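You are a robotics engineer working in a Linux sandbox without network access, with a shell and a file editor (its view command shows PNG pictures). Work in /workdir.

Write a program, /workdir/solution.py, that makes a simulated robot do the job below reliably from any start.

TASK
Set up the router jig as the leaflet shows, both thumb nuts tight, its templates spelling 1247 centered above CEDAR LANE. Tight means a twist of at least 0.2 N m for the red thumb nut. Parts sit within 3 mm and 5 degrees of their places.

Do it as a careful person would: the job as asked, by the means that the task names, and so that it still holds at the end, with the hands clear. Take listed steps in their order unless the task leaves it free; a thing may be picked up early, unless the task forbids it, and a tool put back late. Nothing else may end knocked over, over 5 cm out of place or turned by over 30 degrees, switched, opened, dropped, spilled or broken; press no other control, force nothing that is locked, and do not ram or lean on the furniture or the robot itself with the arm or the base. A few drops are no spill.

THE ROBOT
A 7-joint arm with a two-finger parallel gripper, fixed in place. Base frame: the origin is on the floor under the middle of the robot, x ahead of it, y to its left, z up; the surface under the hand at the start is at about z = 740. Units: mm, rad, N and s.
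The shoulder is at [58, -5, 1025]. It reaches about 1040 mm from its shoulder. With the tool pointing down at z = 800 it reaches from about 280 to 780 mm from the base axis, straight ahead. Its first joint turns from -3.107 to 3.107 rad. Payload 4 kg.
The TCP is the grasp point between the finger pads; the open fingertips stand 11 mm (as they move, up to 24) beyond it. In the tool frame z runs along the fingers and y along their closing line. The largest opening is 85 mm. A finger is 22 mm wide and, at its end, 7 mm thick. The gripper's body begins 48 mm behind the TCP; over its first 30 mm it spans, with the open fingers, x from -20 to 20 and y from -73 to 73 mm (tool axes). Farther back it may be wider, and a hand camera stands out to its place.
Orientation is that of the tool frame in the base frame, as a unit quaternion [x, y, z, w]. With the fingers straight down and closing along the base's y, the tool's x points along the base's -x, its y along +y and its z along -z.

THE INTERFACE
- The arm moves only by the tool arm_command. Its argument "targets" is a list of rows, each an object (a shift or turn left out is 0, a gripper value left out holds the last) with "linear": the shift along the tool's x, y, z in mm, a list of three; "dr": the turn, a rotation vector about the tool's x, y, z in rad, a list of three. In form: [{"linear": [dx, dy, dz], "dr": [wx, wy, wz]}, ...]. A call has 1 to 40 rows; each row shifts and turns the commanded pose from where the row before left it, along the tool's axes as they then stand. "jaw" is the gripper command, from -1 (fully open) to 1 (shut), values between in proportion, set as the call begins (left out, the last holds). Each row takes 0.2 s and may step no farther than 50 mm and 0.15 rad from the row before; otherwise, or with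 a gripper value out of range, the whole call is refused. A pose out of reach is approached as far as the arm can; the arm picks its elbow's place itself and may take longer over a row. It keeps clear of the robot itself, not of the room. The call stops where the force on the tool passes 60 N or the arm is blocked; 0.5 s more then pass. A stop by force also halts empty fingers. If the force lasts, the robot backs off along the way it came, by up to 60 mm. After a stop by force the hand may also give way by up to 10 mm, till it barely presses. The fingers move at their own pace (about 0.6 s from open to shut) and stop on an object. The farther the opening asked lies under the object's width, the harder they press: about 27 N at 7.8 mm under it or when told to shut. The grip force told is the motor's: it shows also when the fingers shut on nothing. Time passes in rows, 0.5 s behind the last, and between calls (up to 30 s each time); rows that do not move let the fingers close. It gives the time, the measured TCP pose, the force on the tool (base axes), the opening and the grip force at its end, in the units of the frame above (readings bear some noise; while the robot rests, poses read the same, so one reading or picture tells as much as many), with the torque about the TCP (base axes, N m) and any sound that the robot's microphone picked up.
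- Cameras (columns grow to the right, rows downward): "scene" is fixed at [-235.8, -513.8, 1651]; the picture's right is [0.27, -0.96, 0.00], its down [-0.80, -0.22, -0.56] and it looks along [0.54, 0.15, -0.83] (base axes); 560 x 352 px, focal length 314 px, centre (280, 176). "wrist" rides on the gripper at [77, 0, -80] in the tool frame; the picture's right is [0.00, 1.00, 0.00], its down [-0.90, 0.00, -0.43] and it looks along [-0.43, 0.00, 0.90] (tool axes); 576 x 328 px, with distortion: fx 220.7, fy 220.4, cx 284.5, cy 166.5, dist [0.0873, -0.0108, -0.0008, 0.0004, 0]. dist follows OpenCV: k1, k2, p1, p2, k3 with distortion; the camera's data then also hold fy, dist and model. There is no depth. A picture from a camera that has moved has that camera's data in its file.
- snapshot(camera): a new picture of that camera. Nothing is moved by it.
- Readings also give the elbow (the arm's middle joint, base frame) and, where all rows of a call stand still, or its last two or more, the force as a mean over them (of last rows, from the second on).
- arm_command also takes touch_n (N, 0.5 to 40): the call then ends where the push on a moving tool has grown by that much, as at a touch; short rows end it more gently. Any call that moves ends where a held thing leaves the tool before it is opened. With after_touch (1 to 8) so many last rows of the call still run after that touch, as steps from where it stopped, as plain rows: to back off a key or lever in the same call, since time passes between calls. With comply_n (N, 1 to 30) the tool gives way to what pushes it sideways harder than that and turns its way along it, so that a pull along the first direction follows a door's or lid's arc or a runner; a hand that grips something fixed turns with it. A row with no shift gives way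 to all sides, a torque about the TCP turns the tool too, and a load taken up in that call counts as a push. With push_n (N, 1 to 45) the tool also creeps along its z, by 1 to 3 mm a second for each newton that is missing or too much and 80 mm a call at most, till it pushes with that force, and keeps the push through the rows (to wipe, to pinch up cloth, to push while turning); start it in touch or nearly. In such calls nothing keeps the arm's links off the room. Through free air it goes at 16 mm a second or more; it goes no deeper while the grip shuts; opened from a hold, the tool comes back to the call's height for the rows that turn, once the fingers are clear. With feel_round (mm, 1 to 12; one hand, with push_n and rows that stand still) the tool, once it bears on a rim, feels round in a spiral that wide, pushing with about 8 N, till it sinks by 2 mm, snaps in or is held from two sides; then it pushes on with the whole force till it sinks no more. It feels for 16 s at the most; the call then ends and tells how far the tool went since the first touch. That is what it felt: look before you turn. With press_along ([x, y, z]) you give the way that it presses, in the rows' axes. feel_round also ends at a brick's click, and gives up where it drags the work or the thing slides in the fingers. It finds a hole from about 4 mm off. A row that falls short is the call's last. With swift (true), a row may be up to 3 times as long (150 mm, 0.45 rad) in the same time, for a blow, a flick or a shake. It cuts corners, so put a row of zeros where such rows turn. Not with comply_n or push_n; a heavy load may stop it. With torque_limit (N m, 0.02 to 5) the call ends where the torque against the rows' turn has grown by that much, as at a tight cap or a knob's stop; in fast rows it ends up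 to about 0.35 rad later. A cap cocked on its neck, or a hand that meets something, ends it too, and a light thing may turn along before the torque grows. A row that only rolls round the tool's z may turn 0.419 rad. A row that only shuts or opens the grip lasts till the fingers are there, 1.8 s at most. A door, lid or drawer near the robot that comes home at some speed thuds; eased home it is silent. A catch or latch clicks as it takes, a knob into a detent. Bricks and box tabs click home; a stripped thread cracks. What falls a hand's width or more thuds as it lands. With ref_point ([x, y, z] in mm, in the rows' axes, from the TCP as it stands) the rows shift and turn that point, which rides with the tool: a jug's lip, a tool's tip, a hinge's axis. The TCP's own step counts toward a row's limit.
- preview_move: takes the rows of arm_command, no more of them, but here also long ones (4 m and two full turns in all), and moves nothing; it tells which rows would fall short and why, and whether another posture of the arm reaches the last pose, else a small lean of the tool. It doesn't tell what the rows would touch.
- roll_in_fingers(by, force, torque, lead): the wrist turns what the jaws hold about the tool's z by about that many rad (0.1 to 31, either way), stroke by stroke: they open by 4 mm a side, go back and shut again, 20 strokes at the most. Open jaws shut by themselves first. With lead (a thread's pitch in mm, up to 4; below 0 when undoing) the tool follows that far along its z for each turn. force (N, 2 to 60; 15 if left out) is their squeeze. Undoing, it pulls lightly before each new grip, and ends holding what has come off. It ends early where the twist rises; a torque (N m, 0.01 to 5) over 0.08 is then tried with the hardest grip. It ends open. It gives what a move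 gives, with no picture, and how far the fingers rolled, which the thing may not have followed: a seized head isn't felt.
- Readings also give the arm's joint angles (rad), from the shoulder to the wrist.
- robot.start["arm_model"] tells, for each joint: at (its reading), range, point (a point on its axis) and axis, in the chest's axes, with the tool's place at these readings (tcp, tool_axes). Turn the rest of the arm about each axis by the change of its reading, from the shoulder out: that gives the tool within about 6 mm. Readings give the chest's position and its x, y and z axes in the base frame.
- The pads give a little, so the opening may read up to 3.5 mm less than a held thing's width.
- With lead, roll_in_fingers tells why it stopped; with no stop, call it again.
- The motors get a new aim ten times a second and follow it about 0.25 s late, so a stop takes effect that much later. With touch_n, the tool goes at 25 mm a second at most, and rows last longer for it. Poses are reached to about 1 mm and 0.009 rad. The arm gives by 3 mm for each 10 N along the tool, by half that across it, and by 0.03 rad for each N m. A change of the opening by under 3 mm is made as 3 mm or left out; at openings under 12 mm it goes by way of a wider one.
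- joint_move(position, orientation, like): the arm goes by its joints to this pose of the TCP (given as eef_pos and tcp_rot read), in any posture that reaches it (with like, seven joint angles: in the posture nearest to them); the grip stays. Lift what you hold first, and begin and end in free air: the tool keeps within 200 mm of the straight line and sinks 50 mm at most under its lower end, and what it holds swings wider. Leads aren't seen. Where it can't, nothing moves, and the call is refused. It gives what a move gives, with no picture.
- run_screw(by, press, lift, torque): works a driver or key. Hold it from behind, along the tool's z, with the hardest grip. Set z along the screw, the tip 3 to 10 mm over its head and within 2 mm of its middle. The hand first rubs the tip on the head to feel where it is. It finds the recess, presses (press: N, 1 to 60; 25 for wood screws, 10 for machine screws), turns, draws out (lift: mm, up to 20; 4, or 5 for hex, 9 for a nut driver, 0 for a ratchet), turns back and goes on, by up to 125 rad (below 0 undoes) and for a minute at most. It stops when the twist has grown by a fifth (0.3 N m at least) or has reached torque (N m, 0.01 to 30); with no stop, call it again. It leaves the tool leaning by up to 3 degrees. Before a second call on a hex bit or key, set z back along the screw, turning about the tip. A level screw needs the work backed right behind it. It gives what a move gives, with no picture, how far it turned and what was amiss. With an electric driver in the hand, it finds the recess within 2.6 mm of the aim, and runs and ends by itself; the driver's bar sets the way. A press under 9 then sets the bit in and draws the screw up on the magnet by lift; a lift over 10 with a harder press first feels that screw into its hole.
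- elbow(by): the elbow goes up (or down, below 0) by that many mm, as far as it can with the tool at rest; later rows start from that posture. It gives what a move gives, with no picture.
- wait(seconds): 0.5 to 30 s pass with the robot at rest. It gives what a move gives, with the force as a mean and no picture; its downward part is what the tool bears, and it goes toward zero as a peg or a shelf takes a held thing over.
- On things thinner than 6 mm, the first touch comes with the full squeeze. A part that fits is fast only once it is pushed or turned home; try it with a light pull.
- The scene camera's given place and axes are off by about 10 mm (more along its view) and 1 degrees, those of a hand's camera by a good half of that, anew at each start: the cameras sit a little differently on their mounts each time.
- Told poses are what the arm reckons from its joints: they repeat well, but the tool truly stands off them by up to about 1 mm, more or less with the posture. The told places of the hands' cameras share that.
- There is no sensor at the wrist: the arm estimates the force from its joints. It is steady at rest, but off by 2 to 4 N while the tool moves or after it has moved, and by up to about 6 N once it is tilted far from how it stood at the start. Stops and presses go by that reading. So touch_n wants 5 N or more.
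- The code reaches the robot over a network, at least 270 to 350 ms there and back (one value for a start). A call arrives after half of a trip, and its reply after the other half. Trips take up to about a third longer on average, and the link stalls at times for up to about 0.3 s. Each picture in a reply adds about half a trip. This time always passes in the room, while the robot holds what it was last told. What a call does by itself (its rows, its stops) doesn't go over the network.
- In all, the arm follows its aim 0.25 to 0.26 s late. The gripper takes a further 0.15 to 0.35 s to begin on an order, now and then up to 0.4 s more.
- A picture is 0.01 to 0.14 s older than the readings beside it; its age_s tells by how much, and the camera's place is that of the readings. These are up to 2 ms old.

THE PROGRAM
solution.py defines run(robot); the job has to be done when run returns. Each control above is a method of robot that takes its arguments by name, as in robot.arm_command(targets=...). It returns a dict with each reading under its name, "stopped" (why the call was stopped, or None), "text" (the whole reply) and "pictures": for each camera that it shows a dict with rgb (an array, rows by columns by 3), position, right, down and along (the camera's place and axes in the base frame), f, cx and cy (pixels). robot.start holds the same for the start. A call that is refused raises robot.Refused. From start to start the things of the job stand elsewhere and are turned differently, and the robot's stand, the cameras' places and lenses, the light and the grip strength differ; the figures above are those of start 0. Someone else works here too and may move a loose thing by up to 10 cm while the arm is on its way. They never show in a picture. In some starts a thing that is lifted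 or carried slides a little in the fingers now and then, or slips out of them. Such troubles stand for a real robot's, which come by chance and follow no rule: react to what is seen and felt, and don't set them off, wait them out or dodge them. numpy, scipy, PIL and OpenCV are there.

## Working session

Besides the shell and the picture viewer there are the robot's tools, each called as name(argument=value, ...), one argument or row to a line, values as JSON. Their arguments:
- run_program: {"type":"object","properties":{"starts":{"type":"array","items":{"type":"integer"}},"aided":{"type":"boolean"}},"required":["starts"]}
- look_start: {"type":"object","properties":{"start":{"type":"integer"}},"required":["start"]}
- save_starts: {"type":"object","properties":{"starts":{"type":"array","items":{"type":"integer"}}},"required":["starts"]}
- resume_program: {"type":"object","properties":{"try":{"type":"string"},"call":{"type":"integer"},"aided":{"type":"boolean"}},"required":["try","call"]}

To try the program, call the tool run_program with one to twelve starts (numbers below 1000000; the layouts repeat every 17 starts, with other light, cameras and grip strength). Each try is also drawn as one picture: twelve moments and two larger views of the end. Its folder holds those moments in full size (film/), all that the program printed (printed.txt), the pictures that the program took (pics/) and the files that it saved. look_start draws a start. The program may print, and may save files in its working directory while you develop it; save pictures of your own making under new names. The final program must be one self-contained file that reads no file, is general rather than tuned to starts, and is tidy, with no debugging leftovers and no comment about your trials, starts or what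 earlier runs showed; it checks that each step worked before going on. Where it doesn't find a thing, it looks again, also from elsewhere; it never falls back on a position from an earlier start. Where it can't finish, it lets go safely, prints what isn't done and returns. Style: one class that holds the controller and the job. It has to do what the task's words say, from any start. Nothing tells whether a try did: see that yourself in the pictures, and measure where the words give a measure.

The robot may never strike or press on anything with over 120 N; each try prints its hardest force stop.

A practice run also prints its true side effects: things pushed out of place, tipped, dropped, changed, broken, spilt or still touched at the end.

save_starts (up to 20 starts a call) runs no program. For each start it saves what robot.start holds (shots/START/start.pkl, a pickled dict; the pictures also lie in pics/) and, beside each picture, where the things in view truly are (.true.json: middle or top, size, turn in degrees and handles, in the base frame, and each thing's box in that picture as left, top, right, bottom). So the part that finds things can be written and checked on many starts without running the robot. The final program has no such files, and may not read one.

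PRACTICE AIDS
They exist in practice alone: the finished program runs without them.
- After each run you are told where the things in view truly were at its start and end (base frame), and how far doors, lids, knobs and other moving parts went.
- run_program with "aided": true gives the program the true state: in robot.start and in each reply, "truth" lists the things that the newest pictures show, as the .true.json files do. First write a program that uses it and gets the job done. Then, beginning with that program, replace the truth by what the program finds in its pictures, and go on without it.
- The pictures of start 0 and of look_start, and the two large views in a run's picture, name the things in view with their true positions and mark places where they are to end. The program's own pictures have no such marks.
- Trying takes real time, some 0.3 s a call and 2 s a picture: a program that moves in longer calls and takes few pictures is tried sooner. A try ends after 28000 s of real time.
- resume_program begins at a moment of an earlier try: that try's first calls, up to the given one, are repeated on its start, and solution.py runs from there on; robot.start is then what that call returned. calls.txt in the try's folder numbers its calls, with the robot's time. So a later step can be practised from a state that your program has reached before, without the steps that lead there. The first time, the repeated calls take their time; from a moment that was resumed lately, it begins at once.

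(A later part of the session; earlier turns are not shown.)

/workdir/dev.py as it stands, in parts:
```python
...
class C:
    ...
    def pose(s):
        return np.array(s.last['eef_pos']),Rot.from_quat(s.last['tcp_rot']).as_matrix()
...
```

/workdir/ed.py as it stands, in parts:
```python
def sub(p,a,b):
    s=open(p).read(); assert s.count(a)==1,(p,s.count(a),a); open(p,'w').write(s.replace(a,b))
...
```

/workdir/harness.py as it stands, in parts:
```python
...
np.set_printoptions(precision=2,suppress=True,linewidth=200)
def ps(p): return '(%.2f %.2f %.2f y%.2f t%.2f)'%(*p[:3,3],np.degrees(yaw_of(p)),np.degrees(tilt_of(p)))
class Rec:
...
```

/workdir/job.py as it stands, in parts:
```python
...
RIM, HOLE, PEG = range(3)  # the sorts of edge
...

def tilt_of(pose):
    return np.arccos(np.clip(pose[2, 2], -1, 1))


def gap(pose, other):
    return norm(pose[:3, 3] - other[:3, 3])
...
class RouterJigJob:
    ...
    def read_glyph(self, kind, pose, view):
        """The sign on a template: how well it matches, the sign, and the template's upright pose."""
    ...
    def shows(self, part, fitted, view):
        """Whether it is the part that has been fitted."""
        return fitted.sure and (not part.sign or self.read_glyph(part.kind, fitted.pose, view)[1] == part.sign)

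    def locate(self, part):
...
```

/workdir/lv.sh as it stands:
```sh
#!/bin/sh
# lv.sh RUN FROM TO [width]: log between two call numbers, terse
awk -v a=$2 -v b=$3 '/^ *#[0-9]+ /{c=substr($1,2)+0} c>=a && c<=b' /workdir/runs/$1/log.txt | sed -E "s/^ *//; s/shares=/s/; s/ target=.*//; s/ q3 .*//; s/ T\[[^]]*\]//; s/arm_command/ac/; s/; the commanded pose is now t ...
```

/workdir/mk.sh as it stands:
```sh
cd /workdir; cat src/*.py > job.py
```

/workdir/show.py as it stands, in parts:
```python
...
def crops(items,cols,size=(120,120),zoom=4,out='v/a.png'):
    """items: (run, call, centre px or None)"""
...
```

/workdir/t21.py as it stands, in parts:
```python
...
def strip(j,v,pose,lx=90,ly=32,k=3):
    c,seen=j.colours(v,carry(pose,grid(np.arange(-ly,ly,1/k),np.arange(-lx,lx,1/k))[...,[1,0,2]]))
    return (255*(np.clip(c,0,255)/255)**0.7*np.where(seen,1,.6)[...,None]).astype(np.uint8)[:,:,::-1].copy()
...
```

```bash
cd /workdir; ./lv.sh 023_start203 294 380 170 | grep -v "^#.*ac\[[0-9]*\]  " | head -70; cat show.py; ls runs/023_start203 | head -20; ls runs/023_start203/pics | head -5
```

```text
#294 674s joint_move  -> [288.3, -666.1, 843.3] F[-1.1, -1.1, 1.4] w85.3
< locate   (342.49 140.61 -28.69 yaw -173.29 pitch 0.04 roll 0.00)
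FAILED in plan : the arm does not reach it
< find  <clamp bar (358.03 -678.43 765.59 y42.61 t47.57)> 
#298 684s joint_move  -> [432.5, -629.4, 840.8] F[-0.3, 0.5, -0.8] w85.3
< locate   (341.39 141.22 -28.39 yaw -173.32 pitch 0.04 roll 0.00)
< plan  <hold=(4.73 -0.00 17.07 y180.00 t168.54) opening=28 depth=8.50 cost=28.70
#304 692s ac[5] {jaw: 0.34} -> [372.7, -669.5, 808.6] F[-3.0, -0.1, 0.1] w28.3
< fit clamp bar <(362.24 -679.38 751.37 y43.48 t0.00) score=0.48 s[0.48 0.1  0.  ]> 
#307 695s ac[6] {touch_n: 6.0} -> [366.3, -675.9, 773.5] F[-3.3, 1.4, 5.9] w28.8
#308 701s ac[1] {jaw: 1.0} -> [365.0, -675.9, 773.6] F[-4.8, 0.9, 6.6] w0.0
#309 703s ac[1] {jaw: 0.34} -> [364.9, -675.6, 773.5] F[-3.4, 0.2, -0.1] w27.9
FAILED in pick : the fingers did not close on it
< find  <clamp bar (362.24 -679.38 751.37 y43.48 t0.00)> 
#311 711s joint_move  -> [371.9, -629.4, 851.5] F[-2.5, -0.5, 1.1] w27.9
#312 712s ac[1] {jaw: -1.0} -> [372.0, -628.6, 838.3] F[-3.2, -0.2, -0.1] w85.3
#315 720s joint_move  -> [353.3, -666.6, 841.1] F[-1.3, -0.9, 1.0] w85.3
#319 729s joint_move  -> [289.9, -665.5, 846.1] F[-1.6, -1.5, 1.0] w85.3
> look_around [<clamp bar (362.24 -679.38 751.37 y43.48 t0.00)>]
< find  <clamp bar (395.03 -698.69 749.63 y51.70 t0.00)> 
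< locate   (342.41 140.62 -28.46 yaw -173.36 pitch 0.04 roll 0.00)
< plan  <hold=(8.16 1.18 18.56 y178.95 t159.75) opening=32 depth=7.04 cost=5.49
#332 753s joint_move  -> [405.9, -679.7, 858.7] F[-1.9, 0.3, 1.8] w85.3
#333 755s ac[5] {jaw: 0.25} -> [405.6, -679.8, 806.4] F[-1.7, -0.6, 1.3] w32.3
< fit clamp bar <(395.13 -698.46 750.32 y51.75 t0.00) score=0.94 s[0.94 0.94 0.  ]> 
#336 759s ac[6] {touch_n: 6.0} -> [398.7, -691.4, 768.8] F[-1.3, 0.3, 0.8] w32.3
#337 760s ac[1] {jaw: 1.0} -> [399.0, -691.5, 769.3] F[-1.2, 0.1, 1.0] w23.9
#340 770s joint_move  -> [401.7, -459.1, 870.7] F[-3.0, -1.8, -0.3] w23.9
< fit clamp bar <(391.67 -502.44 827.35 y134.63 t0.48) score=0.98 s[0.98 0.62 0.  ]> 
< fit clamp bar <(391.71 -502.49 826.89 y134.65 t0.10) score=0.95 s[0.95 0.6  0.  ]> 
< check_grip   grip (0.66 -0.02 -20.46 yaw 179.85 pitch -19.70 roll 0.05) in jig (205.54 -0.81 47.96 yaw -90.24 pitch 0.12 roll 0.03)
#350 788s ac[12] {touch_n: 6.0} -> [387.8, -496.9, 823.5] F[-1.7, -2.0, 1.1] w23.9
TEXT stopped in row 12: TOUCH
< fit clamp bar <(393.04 -502.70 804.33 y134.69 t0.62) score=0.87 s[0.87 0.62 0.  ]> 
< check_grip   grip (0.81 -0.03 -20.91 yaw 179.87 pitch -20.36 roll 0.05) in jig (204.65 0.69 25.79 yaw -90.22 pitch -0.54 roll 0.03)
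#352 790s ac[3] {touch_n: 6.0} -> [387.6, -496.7, 819.1] F[-2.5, -2.9, 2.2] w23.9
#353 792s ac[1] {jaw: 0.27} -> [387.6, -496.7, 819.1] F[-2.4, -3.1, 2.4] w31.3
< find  <clamp bar (393.12 -502.28 799.70 y134.76 t0.54)> 
#355 795s ac[2] {jaw: -1.0} -> [323.1, -495.5, 864.7] F[-0.3, 0.0, 2.7] w84.8
< locate   (204.99 -0.03 21.05 yaw -90.22 pitch 0.00 roll 0.04)
< find  <thumb nut (810.06 -56.67 749.36 y90.93 t7.34)> 
#359 802s joint_move  -> [761.6, -102.5, 838.4] F[-0.8, -0.3, 0.9] w84.8
< locate   (-408.91 -27.03 -14.14 yaw 115.76 pitch 0.01 roll -0.04)
< plan  <hold=(-4.09 -2.36 17.02 y30.00 t168.54) opening=33 depth=8.50 cost=1.72
#364 809s ac[5] {jaw: 0.22} -> [794.9, -51.3, 820.6] F[-1.0, -2.0, 1.7] w33.2
< fit thumb nut <(808.02 -49.20 764.59 y-19.25 t0.00) score=0.75 s[0.   1.   0.75]> 
#367 813s ac[6] {touch_n: 6.0} -> [803.5, -49.7, 780.9] F[-2.4, 0.5, 0.6] w33.2
#368 815s ac[1] {jaw: 1.0} -> [803.5, -49.8, 781.3] F[-2.7, 0.3, 0.3] w25.2
< fit thumb nut <(682.11 -212.16 831.57 y-45.02 t1.74) score=0.51 s[0.   1.   0.51]> 
< check_grip   grip (0.85 -0.06 -17.75 yaw -30.76 pitch 11.56 roll -6.27) in jig (-204.30 -0.24 53.38 yaw 89.89 pitch 1.44 roll -0.57)
#373 824s ac[8] {touch_n: 6.0} -> [677.8, -210.8, 838.3] F[-1.2, 0.3, 1.6] w23.9
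TEXT stopped in row 8: TOUCH
#374 826s ac[1] {jaw: 0.25} -> [677.7, -210.7, 838.3] F[-1.5, 0.4, 1.3] w32.3
< find  <thumb nut (682.41 -212.29 821.20 y-45.06 t0.15)> 
#376 830s joint_move  -> [635.9, -223.1, 886.2] F[-1.7, 0.1, 0.4] w32.3
#377 832s ac[1] {jaw: -1.0} -> [636.0, -223.3, 886.2] F[-1.7, 0.0, 0.5] w84.8
< locate   (-205.14 -0.23 42.57 yaw 89.95 pitch -0.00 roll -0.04)
import pickle,cv2,numpy as np,sys
def sheet(ims,cols,out):
    h=max(i.shape[0] for i in ims);w=max(i.shape[1] for i in ims)
    ims=[cv2.copyMakeBorder(i,0,h-i.shape[0],0,w-i.shape[1],0) for i in ims]
    while len(ims)%cols: ims.append(ims[0]*0)
    im=np.vstack([np.hstack(ims[i:i+cols]) for i in range(0,len(ims),cols)]); k=min(1,1800/max(im.shape))
    cv2.imwrite(out,cv2.resize(im,None,fx=k,fy=k,interpolation=cv2.INTER_AREA))
if __name__=='__main__':
    S=pickle.load(open(sys.argv[1]+'/shots.pkl','rb')); sc=float(sys.argv[2]); cols=int(sys.argv[3])
    ims=[]
    for i in map(int,sys.argv[4:]):
        im=cv2.resize(S[i]['rgb'][:,:,::-1],None,fx=sc,fy=sc,interpolation=cv2.INTER_CUBIC); cv2.putText(im,str(i)+' '+str(S[i].get('tag','')),(5,22),0,0.7,(0,255,255),2); ims.append(im)
    sheet(ims,cols,'v/a.png')
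def row(ims,out='v/a.png',h=800):
    ims=[np.ascontiguousarray(np.rot90(i)) if i.shape[1]>i.shape[0] else i for i in ims]
    sheet([np.hstack([cv2.resize(i,(int(i.shape[1]*h/i.shape[0]),h),interpolation=cv2.INTER_AREA) for i in ims])],1,out)
def crops(items,cols,size=(120,120),zoom=4,out='v/a.png'):
    """items: (run, call, centre px or None)"""
    from harness import records
    ims=[]; C={}
    for run,n,px in items:
        if run not in C: C[run]=(records('/workdir/runs/'+run),int(open('/workdir/runs/%s/log.txt'%run).read().split('#')[1].split()[0])-1)
        R,first=C[run]; im=np.ascontiguousarray(np.array(R[n-first][2]['pictures']['wrist']['rgb'])[:,:,::-1])
        if px is not None: im=cv2.getRectSubPix(im,size,tuple(map(float,px)))
        im=cv2.resize(im,None,fx=zoom,fy=zoom,interpolation=cv2.INTER_CUBIC); cv2.putText(im,'%s %d'%(run[9:],n),(5,22),0,0.7,(0,255,255),2); ims.append(im)
    sheet(ims,cols,out)
def overlay(j,v,kind,pose,zoom=3,pad=25):
    import job
    from job import carry,inverse
    eye=inverse(inverse(j.eye(v))@pose)[:3,3]; E=job.edges_in_view(kind,eye); P=carry(pose,E[:,:3]); px=j.project(v,P)[j.in_sight(v,P)]
    lo=np.maximum(px.min(0)-pad,0).astype(int); hi=(px.max(0)+pad).astype(int)
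    im=np.clip(v.image[lo[1]:hi[1],lo[0]:hi[0],::-1],0,255); im=(255*(im/255)**0.6).astype(np.uint8)
    im=cv2.resize(im,None,fx=zoom,fy=zoom,interpolation=cv2.INTER_CUBIC)
    for p in (px-lo+0.5)*zoom-0.5: cv2.circle(im,(int(p[0]*16),int(p[1]*16)),12,(0,255,0),-1,cv2.LINE_AA,4)
    return im
calls.txt
ck_0.pkl
ck_107.pkl
ck_119.pkl
ck_131.pkl
ck_144.pkl
ck_157.pkl
ck_338.pkl
ck_358.pkl
ck_369.pkl
ck_380.pkl
ck_406.pkl
ck_41.pkl
ck_420.pkl
ck_430.pkl
ck_458.pkl
ck_470.pkl
ck_484.pkl
ck_507.pkl
ck_518.pkl
000_scene.json
000_scene.png
000_wrist.json
000_wrist.png
001_scene.json
```

```bash
cd /workdir; cat > t35.py <<'E'
from show import *
r='023_start203'
crops([(r,n,None) for n in (177,179,181,185,192,194,197,211,330)],3,zoom=1)
E
python t35.py; ./lv.sh 023_start203 128 160 170 | head -50; grep -n "< note" runs/023_start203/log.txt | head -3 | cut -c1-700
```

```text
#128 321s ac[1] {jaw: -1.0} -> [384.8, -361.3, 854.7] F[-1.0, 1.4, 0.6] w85.3
#130 330s joint_move  -> [605.0, -268.6, 853.5] F[-0.9, -1.0, -0.2] w85.3
< locate   (0.52 -60.34 11.78 yaw -179.97 pitch 0.03 roll -0.00)
< find  <clamp bar (834.59 -151.85 756.92 y45.00 t0.00)> 
#132 343s joint_move  -> [793.5, -164.4, 845.9] F[-2.2, -0.4, 0.3] w85.3
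#133 344s ac[1]  -> [793.9, -164.6, 838.5] F[-1.8, -0.2, -0.5] w85.3
#135 346s ac[3]  -> [811.0, -75.8, 838.9] F[-1.8, -0.8, 2.2] w85.3
< locate   (-354.76 63.25 -21.00 yaw -179.97 pitch 0.04 roll -0.00)
< plan  <hold=(-8.16 1.18 18.56 y1.05 t159.75) opening=32 depth=7.04 cost=5.60
#137 350s ac[3]  -> [810.7, -76.2, 857.4] F[-2.9, -0.3, 2.3] w85.3
#138 356s joint_move  -> [815.9, -164.4, 859.6] F[-3.1, -0.6, 1.9] w85.3
#139 358s ac[4] {jaw: 0.25} -> [816.0, -164.0, 814.4] F[-2.4, 0.9, 0.8] w32.3
< fit clamp bar <(833.21 -151.33 758.41 y45.02 t0.00) score=1.00 s[1.   0.98 0.  ]> 
#141 360s ac[2]  -> [821.6, -159.5, 792.9] F[-1.3, -1.2, 2.9] w32.3
#142 362s ac[6] {touch_n: 6.0} -> [827.5, -156.7, 777.3] F[-1.9, -1.8, 1.8] w32.3
#143 363s ac[1] {jaw: 1.0} -> [827.3, -156.8, 777.1] F[-2.0, -1.7, 2.0] w23.9
#144 365s ac[4]  -> [826.9, -156.7, 792.4] F[-3.8, -1.8, 1.5] w23.9
#145 367s ac[6]  -> [826.9, -156.0, 868.8] F[-1.8, 0.3, 0.0] w23.9
#146 374s joint_move  -> [676.3, -206.9, 869.5] F[-0.5, -0.3, 1.8] w23.9
#147 375s ac[3]  -> [677.1, -207.0, 845.4] F[-1.2, 1.1, 0.9] w23.9
< fit clamp bar <(682.56 -212.89 827.09 y-44.61 t0.84) score=0.95 s[0.95 0.67 0.  ]> 
< check_grip   grip (1.29 -0.15 -20.10 yaw 0.19 pitch 19.33 roll 0.07) in jig (-204.79 0.43 48.39 yaw 90.28 pitch -0.90 roll -0.15)
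#149 377s ac[3]  -> [677.5, -207.3, 845.0] F[-0.2, -1.0, -1.0] w23.9
#150 379s ac[5]  -> [677.0, -206.5, 845.6] F[-1.6, -1.8, -0.1] w23.9
#151 382s ac[12] {touch_n: 6.0} -> [677.1, -206.2, 818.8] F[-1.8, 1.3, 3.6] w23.9
#152 384s ac[1] {jaw: 0.27} -> [677.1, -206.2, 816.4] F[-2.7, 1.6, 1.3] w31.3
#153 385s ac[5]  -> [676.4, -206.4, 858.2] F[-2.5, 0.7, -1.9] w31.3
< find  <clamp bar (682.56 -211.92 800.28 y-45.15 t0.12)> 
#154 387s ac[3] {jaw: -1.0} -> [664.1, -136.7, 865.5] F[-2.0, -0.9, 2.3] w85.3
#156 389s ac[3]  -> [635.5, -222.8, 866.0] F[-0.2, 0.0, 1.2] w85.3
< locate   (-205.15 0.01 20.55 yaw 90.04 pitch -0.00 roll -0.04)
#158 396s joint_move  -> [729.2, 45.3, 923.8] F[-0.3, -4.2, 1.1] w85.3
#160 404s joint_move  -> [643.2, 45.7, 923.5] F[-0.9, -0.6, 1.4] w85.3
59: < note   wi(0,-184,-11,t0) na(0,-235,-12,t0) na(-80,-119,-15,t2) cl(-355,65,-22,t0) 7(435,-79,-19,t0) 1(-355,-93,-18,t0) D(320,4,-20,t0) A(358,-92,-19,t0) A(-295,-10,-19,t0) 5(-355,-11,-18,t0) C(355,-172,-17,t0) 2(298,-90,-18,t0) R(296,-172,-20,t0) N(-458,-96,-21,t14) th(-409,-27,-17,t0) 4(-263,-180,-19,t0) E(-462,-169,-20,t15) L(-381,-223,-19,t14) E(436,-153,-19,t0) th(403,15,-20,t12)
73:  < note   wi(-0,-184,-12,t0) na(0,-235,-12,t0) R(296,-172,-19,t0) 4(-263,-180,-20,t0) na(-80,-119,-15,t2) cl(-355,65,-22,t0) 7(435,-79,-19,t0) 1(-355,-93,-18,t0) D(320,4,-20,t0) A(358,-92,-19,t0) A(-295,-10,-19,t0) 5(-355,-11,-18,t0) C(355,-172,-17,t0) 2(298,-90,-18,t0) N(-458,-96,-21,t14) th(-409,-27,-17,t0) E(-462,-169,-20,t15) L(-381,-223,-19,t14) E(436,-153,-19,t0) th(403,15,-20,t12)
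148:  < note   A(-295,-10,-19,t0) 2(297,-89,-19,t0) na(0,-235,-12,t0) R(296,-172,-19,t0) 4(-263,-180,-20,t0) na(-80,-119,-15,t2) cl(-355,65,-22,t0) 7(435,-79,-19,t0) 1(-355,-93,-18,t0) D(320,4,-20,t0) A(358,-92,-19,t0) 5(-355,-11,-18,t0) C(355,-172,-17,t0) N(-458,-96,-21,t14) th(-409,-27,-17,t0) E(-462,-169,-20,t15) L(-381,-223,-19,t14) E(436,-153,-19,t0) th(403,15,-20,t12)
```

View /workdir/v/a.png

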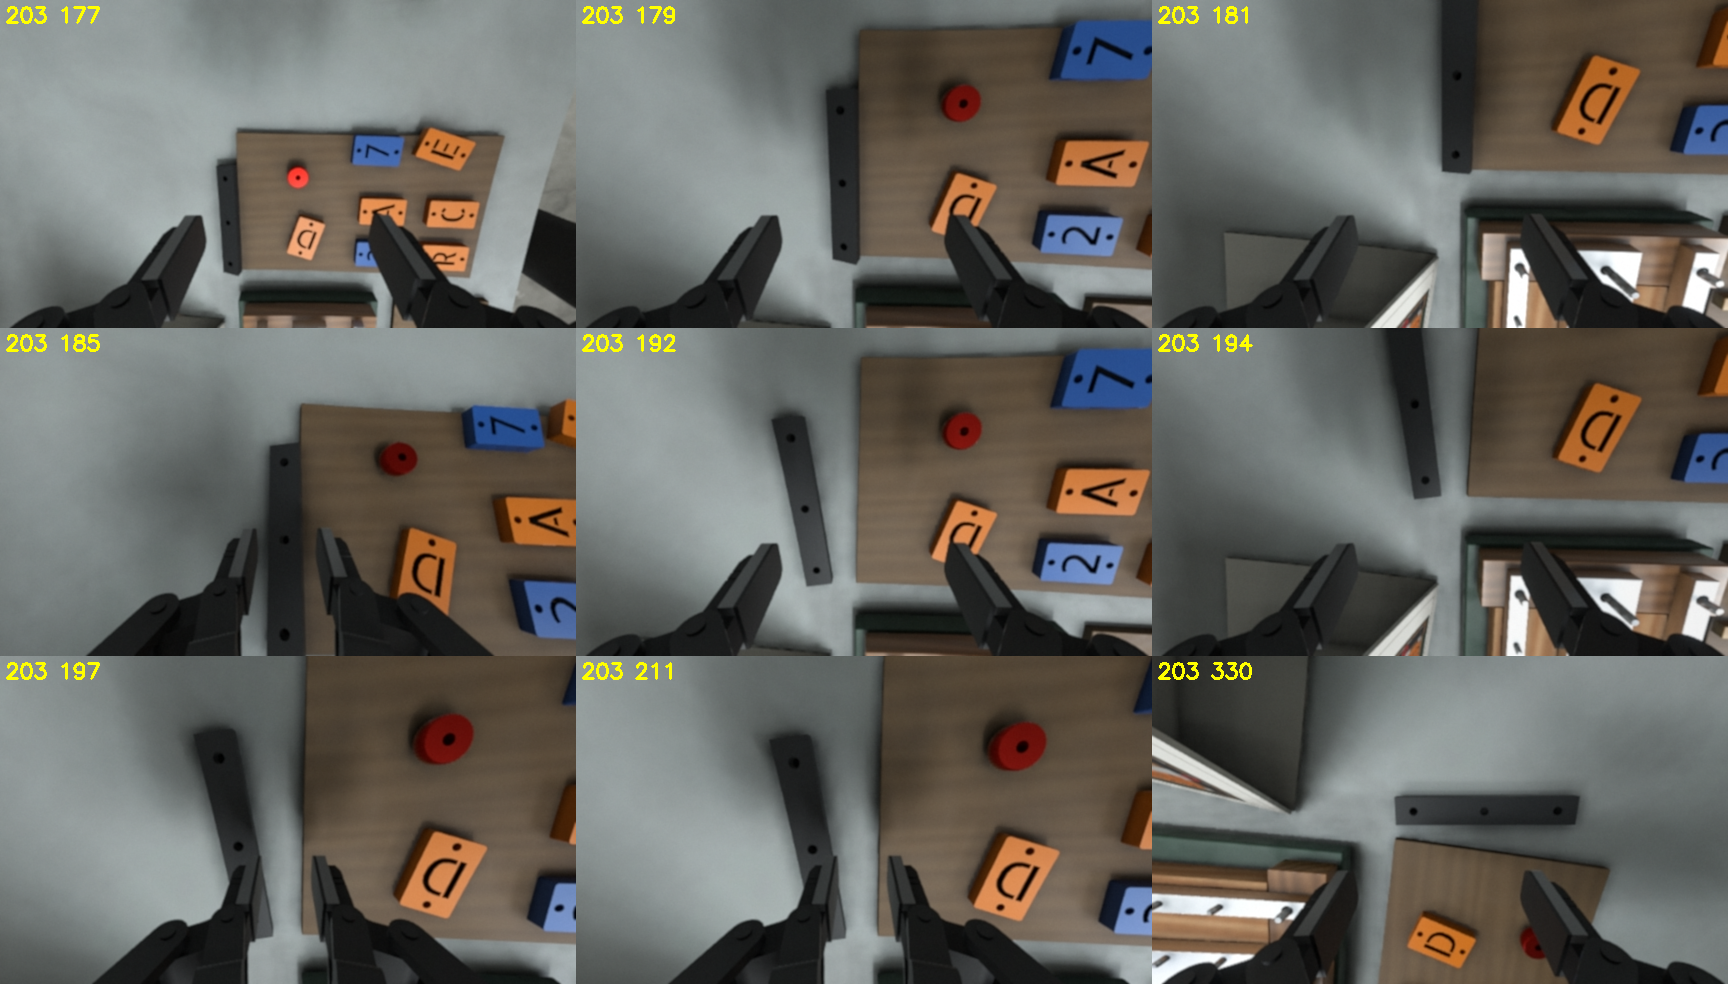

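```bash
cd /workdir; grep -h -E "< measure" runs/023_*/log.txt | head -3; cat > t36.py <<'E'
import re,glob,collections,numpy as np
D=collections.defaultdict(list)
for f in sorted(glob.glob('runs/02[23]_*/log.txt')):
    kind=None;stack=[];n=0
    for l in open(f):
        s=l.strip()
        m=re.match(r'#(\d+)',s)
        if m: n=int(m[1])
        m=re.match(r'> (locate|approach) \[<([a-z]+(?: rail| bar| nut)?)',s)
        if m: ctx=m[1];kind=m[2]
        if s.startswith('> check_grip'): ctx='grip'
        if s.startswith('> check_all'): ctx='all'
        if s.startswith('> check_jig'): ctx='jig'
        m=re.match(r'< (measure|fit) .*score=([\d.]+) shares=\[([^\]]*)\]',s)
        if m and kind: D[(ctx,kind)].append((float(m[2]),*map(float,m[3].split()),f[5:-8],n))
for k,v in sorted(D.items()):
    a=np.array([x[:4] for x in v]); print(k,len(v),'score',np.percentile(a[:,0],[0,2,10,50]).round(2),'hole',np.percentile(a[:,2],[0,2,10,50]).round(2))
    if k[0] in('locate','approach'):
        for x in sorted(v,key=lambda x:x[0]+x[2])[:7]: print('      ',x)
E
python t36.py
```

```text
  < measure  <(326.24 -238.77 766.81 y-132.73 t0.00) score=0.96 shares=[0.98 1.   0.52]> 
  < measure  <(467.63 -356.92 790.33 y45.17 t0.01) score=0.92 shares=[0.94 0.75 0.52]> 
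  < measure  <(363.79 -273.41 767.19 y47.27 t0.01) score=0.83 shares=[0.86 0.94 0.72]> 
('all', 'letter') 130 score [0.41 0.61 0.72 0.9 ] hole [0.53 0.72 0.78 0.89]
('approach', 'clamp bar') 69 score [0.4  0.47 0.54 0.86] hole [0.1  0.12 0.21 0.94]
       (0.48, 0.48, 0.1, 0.0, '023_start203', 305)
       (0.49, 0.49, 0.1, 0.0, '023_start203', 239)
       (0.4, 0.4, 0.21, 0.0, '023_start207', 137)
       (0.47, 0.47, 0.19, 0.0, '023_start203', 225)
       (0.47, 0.47, 0.19, 0.0, '023_start203', 281)
       (0.48, 0.48, 0.19, 0.0, '023_start203', 253)
       (0.52, 0.52, 0.15, 0.0, '023_start203', 267)
('approach', 'digit') 45 score [0.07 0.63 1.   1.  ] hole [0.47 0.94 1.   1.  ]
       (0.07, 0.07, 0.47, 0.0, '022_start106', 338)
       (0.71, 0.71, 1.0, 0.0, '023_start210', 433)
       (0.93, 0.93, 1.0, 0.0, '023_start207', 399)
       (1.0, 1.0, 1.0, 0.0, '022_start104', 290)
       (1.0, 1.0, 1.0, 0.0, '022_start104', 324)
       (1.0, 1.0, 1.0, 0.0, '022_start104', 347)
       (1.0, 1.0, 1.0, 0.0, '022_start104', 393)
('approach', 'letter') 95 score [0.09 0.38 0.96 1.  ] hole [0.28 0.93 1.   1.  ]
       (0.13, 0.13, 0.28, 0.0, '023_start205', 698)
       (0.09, 0.09, 0.44, 0.0, '022_start104', 461)
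       (0.41, 0.41, 1.0, 0.0, '023_start204', 533)
       (0.57, 0.57, 1.0, 0.0, '022_start106', 458)
       (0.74, 0.74, 1.0, 0.0, '023_start203', 738)
       (0.76, 0.76, 1.0, 0.0, '023_start214', 591)
       (0.8, 0.8, 1.0, 0.0, '023_start210', 513)
('approach', 'narrow rail') 49 score [0.28 0.52 0.93 1.  ] hole [0. 0. 0. 0.]
       (0.28, 0.28, 0.0, 0.43, '022_start112', 203)
       (0.53, 0.53, 0.0, 0.44, '022_start112', 217)
       (0.77, 0.77, 0.0, 0.71, '023_start203', 88)
       (0.81, 0.81, 0.0, 0.59, '022_start118', 76)
       (0.87, 0.87, 0.0, 0.52, '022_start104', 101)
       (0.94, 0.94, 0.0, 0.84, '022_start105', 107)
       (0.97, 0.97, 0.0, 0.54, '022_start104', 121)
('approach', 'thumb nut') 75 score [0.02 0.27 0.37 0.68] hole [0.   0.06 0.38 0.88]
       (0.33, 0.0, 0.06, 0.33, '022_start128', 258)
       (0.02, 0.0, 0.38, 0.02, '023_start213', 247)
       (0.29, 0.0, 0.38, 0.29, '022_start128', 366)
       (0.32, 0.0, 0.44, 0.32, '022_start128', 490)
       (0.6, 0.0, 0.31, 0.6, '022_start128', 338)
       (0.53, 0.0, 0.38, 0.53, '022_start102', 291)
       (0.95, 0.0, 0.0, 0.95, '023_start210', 227)
('approach', 'wide rail') 20 score [0.87 0.87 0.93 1.  ] hole [0. 0. 0. 0.]
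       (0.87, 0.87, 0.0, 0.4, '022_start112', 88)
       (0.88, 0.88, 0.0, 0.48, '022_start106', 49)
       (0.94, 0.94, 0.0, 0.47, '022_start104', 51)
       (0.94, 0.94, 0.0, 0.51, '022_start108', 49)
       (0.94, 0.94, 0.0, 0.42, '022_start112', 70)
       (0.95, 0.95, 0.0, 0.49, '022_start118', 51)
       (0.99, 0.99, 0.0, 0.53, '023_start204', 49)
('grip', 'clamp bar') 200 score [0.36 0.48 0.59 0.77] hole [0.31 0.56 0.65 1.  ]
('grip', 'digit') 69 score [0.54 0.54 0.59 0.77] hole [0.88 0.92 1.   1.  ]
('grip', 'letter') 134 score [0.42 0.47 0.54 0.74] hole [0.   0.71 0.91 1.  ]
('grip', 'narrow rail') 59 score [0.61 0.65 0.71 0.82] hole [0. 0. 0. 0.]
('grip', 'thumb nut') 59 score [0.49 0.51 0.62 0.86] hole [0.19 0.33 0.94 1.  ]
('grip', 'wide rail') 42 score [0.63 0.64 0.74 0.86] hole [0. 0. 0. 0.]
('jig', 'clamp bar') 12 score [0.4  0.41 0.43 0.68] hole [0. 0. 0. 0.]
('jig', 'digit') 12 score [0.09 0.12 0.24 0.7 ] hole [0. 0. 0. 0.]
('jig', 'letter') 18 score [0.13 0.14 0.16 0.66] hole [0. 0. 0. 0.]
('jig', 'narrow rail') 9 score [0.53 0.55 0.61 0.88] hole [0. 0. 0. 0.]
('jig', 'thumb nut') 48 score [0.41 0.43 0.47 0.68] hole [0. 0. 0. 0.]
('jig', 'wide rail') 15 score [0.6  0.69 0.92 0.93] hole [0. 0. 0. 0.]
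('locate', 'clamp bar') 112 score [0.   0.12 0.47 0.64] hole [0.   0.12 0.35 0.81]
       (0.0, 0.0, 0.0, 0.0, '022_start105', 222)
       (0.16, 0.38, 0.4, 0.0, '023_start207', 147)
       (0.45, 0.5, 0.12, 0.0, '023_start203', 292)
       (0.11, 0.13, 0.47, 0.0, '023_start203', 322)
       (0.47, 0.48, 0.12, 0.0, '023_start203', 263)
       (0.47, 0.47, 0.14, 0.0, '023_start203', 249)
       (0.26, 0.4, 0.35, 0.0, '023_start207', 142)
('locate', 'digit') 88 score [0.71 0.71 0.72 0.98] hole [0.8  0.8  0.85 1.  ]
       (0.79, 0.89, 0.8, 0.0, '023_start202', 365)
       (0.79, 0.87, 0.81, 0.0, '023_start205', 401)
       (0.84, 0.92, 0.8, 0.0, '023_start205', 477)
       (0.71, 0.71, 0.95, 0.0, '023_start210', 429)
       (0.86, 0.92, 0.81, 0.0, '023_start202', 460)
       (0.79, 0.87, 0.89, 0.0, '022_start104', 408)
       (0.71, 0.86, 1.0, 0.0, '023_start203', 500)
('locate', 'letter') 187 score [0.01 0.53 0.71 0.87] hole [0.36 0.78 0.83 1.  ]
       (0.01, 0.02, 0.36, 0.0, '023_start205', 703)
       (0.02, 0.04, 0.52, 0.0, '023_start205', 708)
       (0.52, 0.74, 0.81, 0.0, '023_start202', 483)
       (0.64, 0.82, 0.73, 0.0, '023_start205', 735)
       (0.61, 0.81, 0.81, 0.0, '023_start202', 627)
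       (0.61, 0.81, 0.84, 0.0, '022_start104', 532)
       (0.7, 0.85, 0.81, 0.0, '023_start203', 702)
('locate', 'narrow rail') 86 score [0.24 0.66 0.78 0.94] hole [0.44 0.62 0.78 1.  ]
       (0.24, 0.29, 0.44, 0.33, '022_start105', 117)
       (0.6, 0.81, 0.62, 0.47, '022_start106', 129)
       (0.92, 0.96, 0.62, 0.79, '023_start205', 168)
       (0.95, 0.96, 0.62, 0.68, '022_start106', 72)
       (0.91, 0.95, 0.66, 0.85, '023_start214', 123)
       (0.92, 0.92, 0.66, 0.67, '023_start203', 131)
       (0.92, 0.94, 0.66, 0.67, '023_start207', 99)
('locate', 'thumb nut') 155 score [0.13 0.17 0.52 0.7 ] hole [0.   0.34 0.44 0.78]
       (0.16, 0.0, 0.0, 0.23, '023_start213', 253)
       (0.19, 0.0, 0.44, 0.21, '023_start202', 231)
       (0.15, 0.0, 0.53, 0.18, '023_start202', 235)
       (0.13, 0.0, 0.62, 0.6, '022_start103', 303)
       (0.28, 0.0, 0.47, 0.61, '022_start103', 357)
       (0.77, 0.0, 0.0, 0.78, '023_start210', 224)
       (0.19, 0.0, 0.62, 0.29, '023_start213', 258)
('locate', 'wide rail') 38 score [0.75 0.77 0.83 0.95] hole [0.59 0.66 0.77 0.98]
       (0.92, 0.95, 0.59, 0.46, '022_start106', 45)
       (0.75, 0.8, 0.78, 0.49, '023_start213', 78)
       (0.83, 0.88, 0.72, 0.49, '023_start205', 84)
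       (0.83, 0.89, 0.78, 0.5, '023_start210', 83)
       (0.95, 0.96, 0.69, 0.49, '023_start207', 70)
       (0.83, 0.89, 0.81, 0.58, '023_start204', 79)
       (0.92, 0.94, 0.75, 0.52, '023_start202', 97)
```

```bash
cd /workdir; cat >> t36.py <<'E'
print()
for k in (('locate','clamp bar'),('approach','clamp bar')):
  print(k,[(x[0],x[2],x[4][-3:],x[5]) for x in sorted(D[k],key=lambda x:x[2])[:32]])
E
python t36.py | tail -2; for s in 202 203 204 205 207 210 213 214; do echo == $s; awk '/> turn_nut/{p=1} /> find/{p=0} p' runs/023_start$s/log.txt | grep -E "TEXT|torque_limit|< turn_nut" | sed 's/^ *//' | cut -c1-260; done | head -90
```

```text
('locate', 'clamp bar') [(0.0, 0.0, '105', 222), (0.55, 0.12, '203', 194), (0.47, 0.12, '203', 263), (0.45, 0.12, '203', 292), (0.51, 0.12, '203', 302), (0.52, 0.14, '203', 208), (0.47, 0.14, '203', 249), (0.49, 0.15, '203', 222), (0.46, 0.17, '203', 278), (0.45, 0.2, '203', 235), (0.79, 0.33, '205', 209), (0.5, 0.35, '203', 297), (0.26, 0.35, '207', 142), (0.16, 0.4, '207', 147), (0.11, 0.47, '203', 322), (0.57, 0.48, '205', 254), (0.67, 0.49, '106', 201), (0.19, 0.49, '117', 168), (0.59, 0.51, '102', 238), (0.65, 0.51, '104', 205), (0.62, 0.51, '202', 227), (0.88, 0.51, '214', 161), (0.7, 0.52, '207', 174), (0.11, 0.53, '203', 317), (0.27, 0.57, '108', 148), (0.58, 0.59, '207', 205), (0.86, 0.6, '203', 157), (0.44, 0.61, '207', 201), (0.54, 0.62, '112', 260), (0.61, 0.62, '117', 200), (0.55, 0.62, '203', 358), (0.82, 0.62, '213', 153)]
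('approach', 'clamp bar') [(0.49, 0.1, '203', 239), (0.48, 0.1, '203', 305), (0.55, 0.15, '203', 211), (0.52, 0.15, '203', 267), (0.47, 0.19, '203', 225), (0.48, 0.19, '203', 253), (0.47, 0.19, '203', 281), (0.59, 0.21, '203', 197), (0.4, 0.21, '207', 137), (0.67, 0.48, '207', 184), (0.95, 0.67, '210', 172), (0.98, 0.71, '106', 187), (0.7, 0.75, '117', 159), (0.85, 0.75, '203', 185), (0.95, 0.77, '207', 158), (0.8, 0.81, '102', 151), (0.74, 0.83, '117', 179), (0.93, 0.83, '128', 150), (0.99, 0.83, '204', 158), (0.91, 0.85, '104', 143), (0.83, 0.85, '104', 168), (0.99, 0.85, '106', 160), (0.73, 0.85, '202', 194), (0.75, 0.88, '105', 278), (0.87, 0.88, '112', 267), (0.9, 0.88, '202', 211), (0.98, 0.88, '213', 136), (0.76, 0.9, '112', 242), (0.96, 0.9, '205', 178), (0.77, 0.92, '102', 175), (0.86, 0.92, '108', 342), (0.98, 0.92, '204', 184)]
== 202
TEXT mean force: [1.08, 1.23, 0.49] | fingers rolled: 14.992 | strokes: 6
TEXT mean force: [1.21, 0.31, -1.01] | fingers rolled: 13.439 | strokes: 5
TEXT mean force: [0.72, 1.62, -1.12] | fingers rolled: 9.652 | strokes: 6 | stopped: the twist at the wrist rose to the torque asked for
#274 948s arm_command[12] {'torque_limit': 0.25} -> [612.6, -212.3, 826.0] F[1.3, 0.9, 1.1] T[0.01, 0.24, -0.43] w24.1 q3 0.19 q7 -0.47 
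TEXT stopped in row 3: the torque grew by the amount asked; the commanded pose is now the measured one
< turn_nut  True 
TEXT mean force: [0.0, 2.31, -0.89] | fingers rolled: 14.992 | strokes: 6
TEXT mean force: [1.36, 0.6, -0.89] | fingers rolled: 13.439 | strokes: 5
TEXT mean force: [0.27, 0.9, -0.02] | fingers rolled: 8.727 | strokes: 5 | stopped: it turns too hard, or the strokes slip, at about 0.33 N m
#323 1223s arm_command[12] {'torque_limit': 0.25} -> [323.1, -502.1, 825.8] F[1.6, 0.4, -1.0] T[-0.19, 0.21, 0.05] w24.4 q3 0.88 q7 -2.41 
TEXT stopped in row 3: the torque grew by the amount asked; the commanded pose is now the measured one
< turn_nut  True 
== 203
TEXT mean force: [-1.43, -0.35, -0.55] | fingers rolled: 14.992 | strokes: 6
TEXT mean force: [-0.16, -0.7, 0.55] | fingers rolled: 13.265 | strokes: 5
TEXT mean force: [-1.87, -0.18, 0.89] | fingers rolled: 9.547 | strokes: 6 | stopped: it turns too hard, or the strokes slip, at about 0.38 N m
#389 1040s arm_command[12] {'torque_limit': 0.25} -> [683.0, -212.9, 825.8] F[-3.7, -2.1, 1.7] T[0.15, -0.46, 0.07] w23.9 q3 0.29 q7 -1.13 
< turn_nut  True 
TEXT mean force: [-2.8, -0.36, 2.79] | fingers rolled: 14.992 | strokes: 6
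TEXT mean force: [-2.29, -0.79, 1.07] | fingers rolled: 13.439 | strokes: 5
TEXT mean force: [-2.04, 0.71, -0.42] | fingers rolled: 9.844 | strokes: 6 | stopped: the twist at the wrist rose to the torque asked for
#441 1343s arm_command[12] {'torque_limit': 0.25} -> [393.0, -502.2, 825.7] F[-4.4, -0.5, 0.1] T[0.08, -0.6, 0.0] w26.0 q3 0.35 q7 -0.64 
TEXT stopped in row 3: the torque grew by the amount asked; the commanded pose is now the measured one
< turn_nut  True 
== 204
TEXT mean force: [1.17, 0.7, 0.16] | fingers rolled: 14.992 | strokes: 6
TEXT mean force: [-1.12, -1.55, 0.17] | fingers rolled: 13.614 | strokes: 5
TEXT mean force: [0.64, -0.43, 0.95] | fingers rolled: 9.076 | strokes: 6 | stopped: the twist at the wrist rose to the torque asked for
#248 780s arm_command[12] {'torque_limit': 0.25} -> [541.6, -212.9, 827.4] F[0.6, -1.0, -0.7] T[0.02, -0.12, -0.13] w24.1 q3 0.88 q7 -2.67 
TEXT stopped in row 2: the torque grew by the amount asked; the commanded pose is now the measured one
< turn_nut  True 
TEXT mean force: [0.5, -0.37, -0.91] | fingers rolled: 14.992 | strokes: 6
TEXT mean force: [0.1, -0.14, -0.62] | fingers rolled: 14.992 | strokes: 6
TEXT mean force: [-0.15, -0.48, -0.69] | fingers rolled: 7.33 | strokes: 6 | stopped: the twist at the wrist rose to the torque asked for
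#294 1073s arm_command[12] {'torque_limit': 0.25} -> [251.4, -502.8, 826.2] F[0.5, -0.1, 0.4] T[-0.13, 0.25, -0.27] w24.1 q3 0.94 q7 -2.42 
TEXT stopped in row 2: the torque grew by the amount asked; the commanded pose is now the measured one
< turn_nut  True 
== 205
TEXT mean force: [-1.94, 2.57, 0.58] | fingers rolled: 14.992 | strokes: 6
TEXT mean force: [-2.1, 0.79, 0.03] | fingers rolled: 13.614 | strokes: 5
TEXT mean force: [-2.24, 0.4, -1.29] | fingers rolled: 8.727 | strokes: 5 | stopped: it turns too hard, or the strokes slip, at about 0.35 N m
#287 902s arm_command[12] {'torque_limit': 0.25} -> [482.7, 282.8, 825.4] F[-1.5, 1.1, 0.0] T[-0.15, -0.12, -0.09] w24.8 q3 0.72 q7 -2.61 
TEXT stopped in row 2: the torque grew by the amount asked; the commanded pose is now the measured one
< turn_nut  True 
TEXT mean force: [-2.18, 1.32, 0.06] | fingers rolled: 14.992 | strokes: 6
TEXT mean force: [-1.13, 1.29, -0.62] | fingers rolled: 13.788 | strokes: 5
TEXT mean force: [-1.44, -0.43, 0.71] | fingers rolled: 8.727 | strokes: 5 | stopped: it turns too hard, or the strokes slip, at about 0.33 N m
#337 1198s arm_command[12] {'torque_limit': 0.25} -> [483.0, -126.9, 825.1] F[-1.6, 0.6, 0.7] T[-0.05, -0.15, -0.09] w25.2 q3 0.95 q7 -2.54 
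TEXT stopped in row 2: the torque grew by the amount asked; the commanded pose is now the measured one
< turn_nut  True 
== 207
TEXT mean force: [-1.85, 0.08, 0.7] | fingers rolled: 14.992 | strokes: 6
TEXT mean force: [-0.54, -1.17, -0.65] | fingers rolled: 13.614 | strokes: 5
TEXT mean force: [-0.76, 0.27, 0.21] | fingers rolled: 8.727 | strokes: 5 | stopped: it turns too hard, or the strokes slip, at about 0.30 N m
#240 748s arm_command[12] {'torque_limit': 0.25} -> [542.1, -212.1, 825.3] F[-0.8, 0.2, -0.8] T[-0.02, -0.06, -0.06] w24.4 q3 0.89 q7 -2.65 
TEXT stopped in row 2: the torque grew by the amount asked; the commanded pose is now the measured one
< turn_nut  True 
TEXT mean force: [-0.36, 0.18, 0.79] | fingers rolled: 14.992 | strokes: 6
TEXT mean force: [-0.23, 1.84, -1.62] | fingers rolled: 13.614 | strokes: 5
TEXT mean force: [-0.42, 0.59, 1.69] | fingers rolled: 9.652 | strokes: 6 | stopped: the twist at the wrist rose to the torque asked for
#292 1046s arm_command[12] {'torque_limit': 0.25} -> [251.6, -501.4, 826.3] F[-0.5, 1.6, 0.8] T[0.01, -0.18, -0.13] w24.0 q3 0.46 q7 -0.70 
TEXT stopped in row 2: the torque grew by the amount asked; the commanded pose is now the measured one
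< turn_nut  True 
== 210
TEXT mean force: [-0.23, 0.31, -0.27] | fingers rolled: 14.992 | strokes: 6
TEXT mean force: [-0.09, 0.95, -1.24] | fingers rolled: 13.614 | strokes: 5
TEXT mean force: [-0.38, -0.28, -1.5] | fingers rolled: 10.088 | strokes: 7 | stopped: the twist at the wrist rose to the torque asked for
#297 888s arm_command[12] {'torque_limit': 0.25} -> [557.2, -219.7, 827.2] F[0.9, 1.0, -1.2] T[-0.11, 0.38, -0.34] w23.9 q3 0.15 q7 -0.23 
TEXT stopped in row 3: the torque grew by the amount asked; the commanded pose is now the measured one
< turn_nut  True 
TEXT mean force: [0.43, -0.47, -1.23] | fingers rolled: 14.992 | strokes: 6
TEXT mean force: [-0.38, 0.03, -1.84] | fingers rolled: 13.614 | strokes: 5
TEXT mean force: [0.53, -0.28, -1.43] | fingers rolled: 9.652 | strokes: 6 | stopped: the twist at the wrist rose to the torque asked for
#346 1168s arm_command[12] {'torque_limit': 0.25} -> [267.9, -510.4, 827.4] F[1.1, 1.1, -1.0] T[-0.05, 0.32, -0.49] w23.9 q3 0.41 q7 -0.56 
TEXT stopped in row 2: the torque grew by the amount asked; the commanded pose is now the measured one
< turn_nut  True 
== 213
TEXT mean force: [-0.59, 1.52, -1.14] | fingers rolled: 14.992 | strokes: 6
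TEXT mean force: [-2.1, 0.41, -1.18] | fingers rolled: 13.614 | strokes: 5
TEXT mean force: [-0.59, 0.95, -2.16] | fingers rolled: 8.727 | strokes: 5 | stopped: it turns too hard, or the strokes slip, at about 0.29 N m
#221 672s arm_command[12] {'torque_limit': 0.25} -> [470.9, -283.0, 826.7] F[-0.1, 2.1, -2.2] T[-0.33, 0.09, 0.07] w24.4 q3 0.93 q7 -2.52 
TEXT stopped in row 3: the torque grew by the amount asked; the commanded pose is now the measured one
< turn_nut  True 
TEXT mean force: [-0.7, 1.47, -0.41] | fingers rolled: 14.992 | strokes: 6
TEXT mean force: [-0.91, 0.19, -2.57] | fingers rolled: 13.439 | strokes: 5
TEXT mean force: [-1.37, -0.04, -3.05] | fingers rolled: 8.727 | strokes: 5 | stopped: it turns too hard, or the strokes slip, at about 0.32 N m
#293 997s arm_command[12] {'torque_limit': 0.25} -> [180.6, -572.5, 825.7] F[-1.2, 0.6, -1.3] T[-0.12, 0.05, -0.14] w25.2 q3 0.91 q7 -2.56 
TEXT stopped in row 3: the torque grew by the amount asked; the commanded pose is now the measured one
< turn_nut  True 
```

```bash
cd /workdir; grep -i -E "sound|thud|crack|click" runs/023_*/log.txt | sed 's/runs.023_//; s/  */ /g' | cut -c1-220 | head -30; ls runs/023_start202 | grep -v ck_; for s in 202 204 213; do grep -n -B3 -A3 "held thing left" runs/023_start$s/log.txt | grep -E "^[0-9]+.*(#|TEXT)" | sed 's/  */ /g' | cut -c1-200; done
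```

```text
start213/log.txt: TEXT heard: thud | stopped: the held thing left the tool; the commanded pose is now the measured one
calls.txt
film
film.png
log.txt
pics
printed.txt
rec.pkl
solution.py
93- #57 172s arm_command[12] -> [467.2, -356.7, 839.9] F[-0.7, -0.4, -0.7] T[0.14, -0.13, 0.05] w32.6 q3 0.00 q7 1.51 
94: TEXT stopped in row 12: the held thing left the tool; the commanded pose is now the measured one
1139- #525 1629s arm_command[4] -> [203.0, -603.6, 848.4] F[-0.3, 0.8, -2.7] T[-0.18, -0.06, -0.1] w54.0 q3 -0.04 q7 -2.24 
1140- #526 1632s joint_move -> [233.7, -588.6, 848.8] F[0.6, 0.9, -0.5] T[-0.28, 0.0, -0.05] w35.1 q3 -0.04 q7 -2.00 
1141: TEXT stopped: the held thing left the tool; the commanded pose is now the measured one
683- #323 1145s arm_command[4] -> [582.4, -41.7, 847.4] F[0.2, 0.1, 0.3] T[-0.07, 0.22, -0.01] w53.9 q3 0.16 q7 0.97 
684- #324 1148s joint_move -> [461.5, -346.3, 848.7] F[0.7, 0.4, 0.9] T[-0.07, 0.26, 0.01] w53.1 q3 -0.00 q7 1.50 
685- #325 1149s arm_command[2] -> [461.3, -346.0, 845.5] F[-0.4, 0.3, 0.1] T[-0.07, 0.02, 0.09] w0.0 q3 -0.00 q7 1.49 
686: TEXT stopped in row 1: the held thing left the tool; the commanded pose is now the measured one
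740- #346 1182s arm_command[4] -> [112.1, -509.0, 848.9] F[-1.0, -0.2, -1.6] T[-0.15, 0.11, -0.11] w53.9 q3 0.04 q7 2.32 
741- #347 1185s joint_move -> [435.8, -371.5, 848.4] F[-0.8, -0.3, -1.0] T[-0.06, -0.13, 0.13] w53.9 q3 -0.01 q7 1.57 
742- #348 1186s arm_command[2] -> [435.3, -371.6, 826.6] F[1.1, 0.4, -0.4] T[-0.11, 0.22, 0.2] w0.0 q3 -0.01 q7 1.57 
743: TEXT stopped in row 2: the held thing left the tool; the commanded pose is now the measured one
701- #325 1081s arm_command[6] -> [511.8, -111.3, 849.6] F[-0.8, 1.6, -1.9] T[-0.23, -0.04, -0.1] w53.9 q3 0.12 q7 1.10 
702- #326 1084s joint_move -> [392.1, -416.6, 849.4] F[0.1, 0.6, -0.4] T[0.08, 0.26, -0.07] w26.1 q3 -0.01 q7 1.68 
703: TEXT stopped: the held thing left the tool; the commanded pose is now the measured one
1157- #521 1449s arm_command[6] -> [76.7, -783.0, 869.1] F[-1.3, 0.6, -2.2] T[-0.37, 0.03, 0.06] w53.9 q3 0.04 q7 -0.98 
1158- #522 1450s joint_move -> [78.7, -781.5, 867.3] F[-0.1, 0.2, -3.3] T[-0.09, 0.15, -0.02] w20.0 q3 0.04 q7 -0.98 
1159: TEXT heard: thud | stopped: the held thing left the tool; the commanded pose is now the measured one
```

```bash
cd /workdir; cat ed.py; cat > e1.py <<'E'
from ed import *
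sub(V if False else J,'''        return fitted.sure and (not part.sign or self.read_glyph(part.kind, fitted.pose, view)[1] == part.sign)
''','''        if part.kind == "clamp bar":  # any long edge may pass for one of its own
            return fitted.sure and fitted.shares[HOLE] > 0.3
        return fitted.sure and (not part.sign or self.read_glyph(part.kind, fitted.pose, view)[1] == part.sign)
''')
sub(H,'''def tilt_of(pose):
    return np.arccos(np.clip(pose[2, 2], -1, 1))


''','')
E
python e1.py; sed -i 's/^def ps(p)/def tilt_of(pose): return np.arccos(np.clip(pose[2, 2], -1, 1))\ndef ps(p)/' harness.py; sh mk.sh; awk 'length>120{print FILENAME":"FNR": "length}' src/*.py; python -m pyflakes job.py 2>&1 | head; which pycodestyle flake8 ruff black
```

```text
def sub(p,a,b):
    s=open(p).read(); assert s.count(a)==1,(p,s.count(a),a); open(p,'w').write(s.replace(a,b))
def fun(p,name,new):
    """replace a whole method/function"""
    import re
    s=open(p).read(); m=re.search(r'^( *)(?:@staticmethod\n *)?def %s\(.*?(?=^\1(?:def |@|# -)|^def |^[A-Z]|\Z)'%name,s,re.S|re.M); assert m,name
    tail=re.search(r'\n*$',m.group(0)).group(0) or '\n'
    open(p,'w').write(s[:m.start()]+(new.strip('\n')+tail if new else '')+s[m.end():])
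V='src/c_vision.py'; M='src/d_move.py'; J='src/e_job.py'; H='src/a_head.py'; I='src/b_init.py'
src/a_head.py:45: 124
src/a_head.py:214: 122
src/c_vision.py:133: 121
src/c_vision.py:217: 130
src/c_vision.py:234: 124
src/c_vision.py:247: 123
src/c_vision.py:274: 121
src/e_job.py:43: 126
src/e_job.py:178: 126
src/e_job.py:305: 126
python3.13: No module named pyflakeswhich: no pycodestyle in (/usr/local/sbin:/usr/local/bin:/usr/sbin:/usr/bin:/sbin:/bin)
which: no flake8 in (/usr/local/sbin:/usr/local/bin:/usr/sbin:/usr/bin:/sbin:/bin)
which: no ruff in (/usr/local/sbin:/usr/local/bin:/usr/sbin:/usr/bin:/sbin:/bin)
which: no black in (/usr/local/sbin:/usr/local/bin:/usr/sbin:/usr/bin:/sbin:/bin)
```

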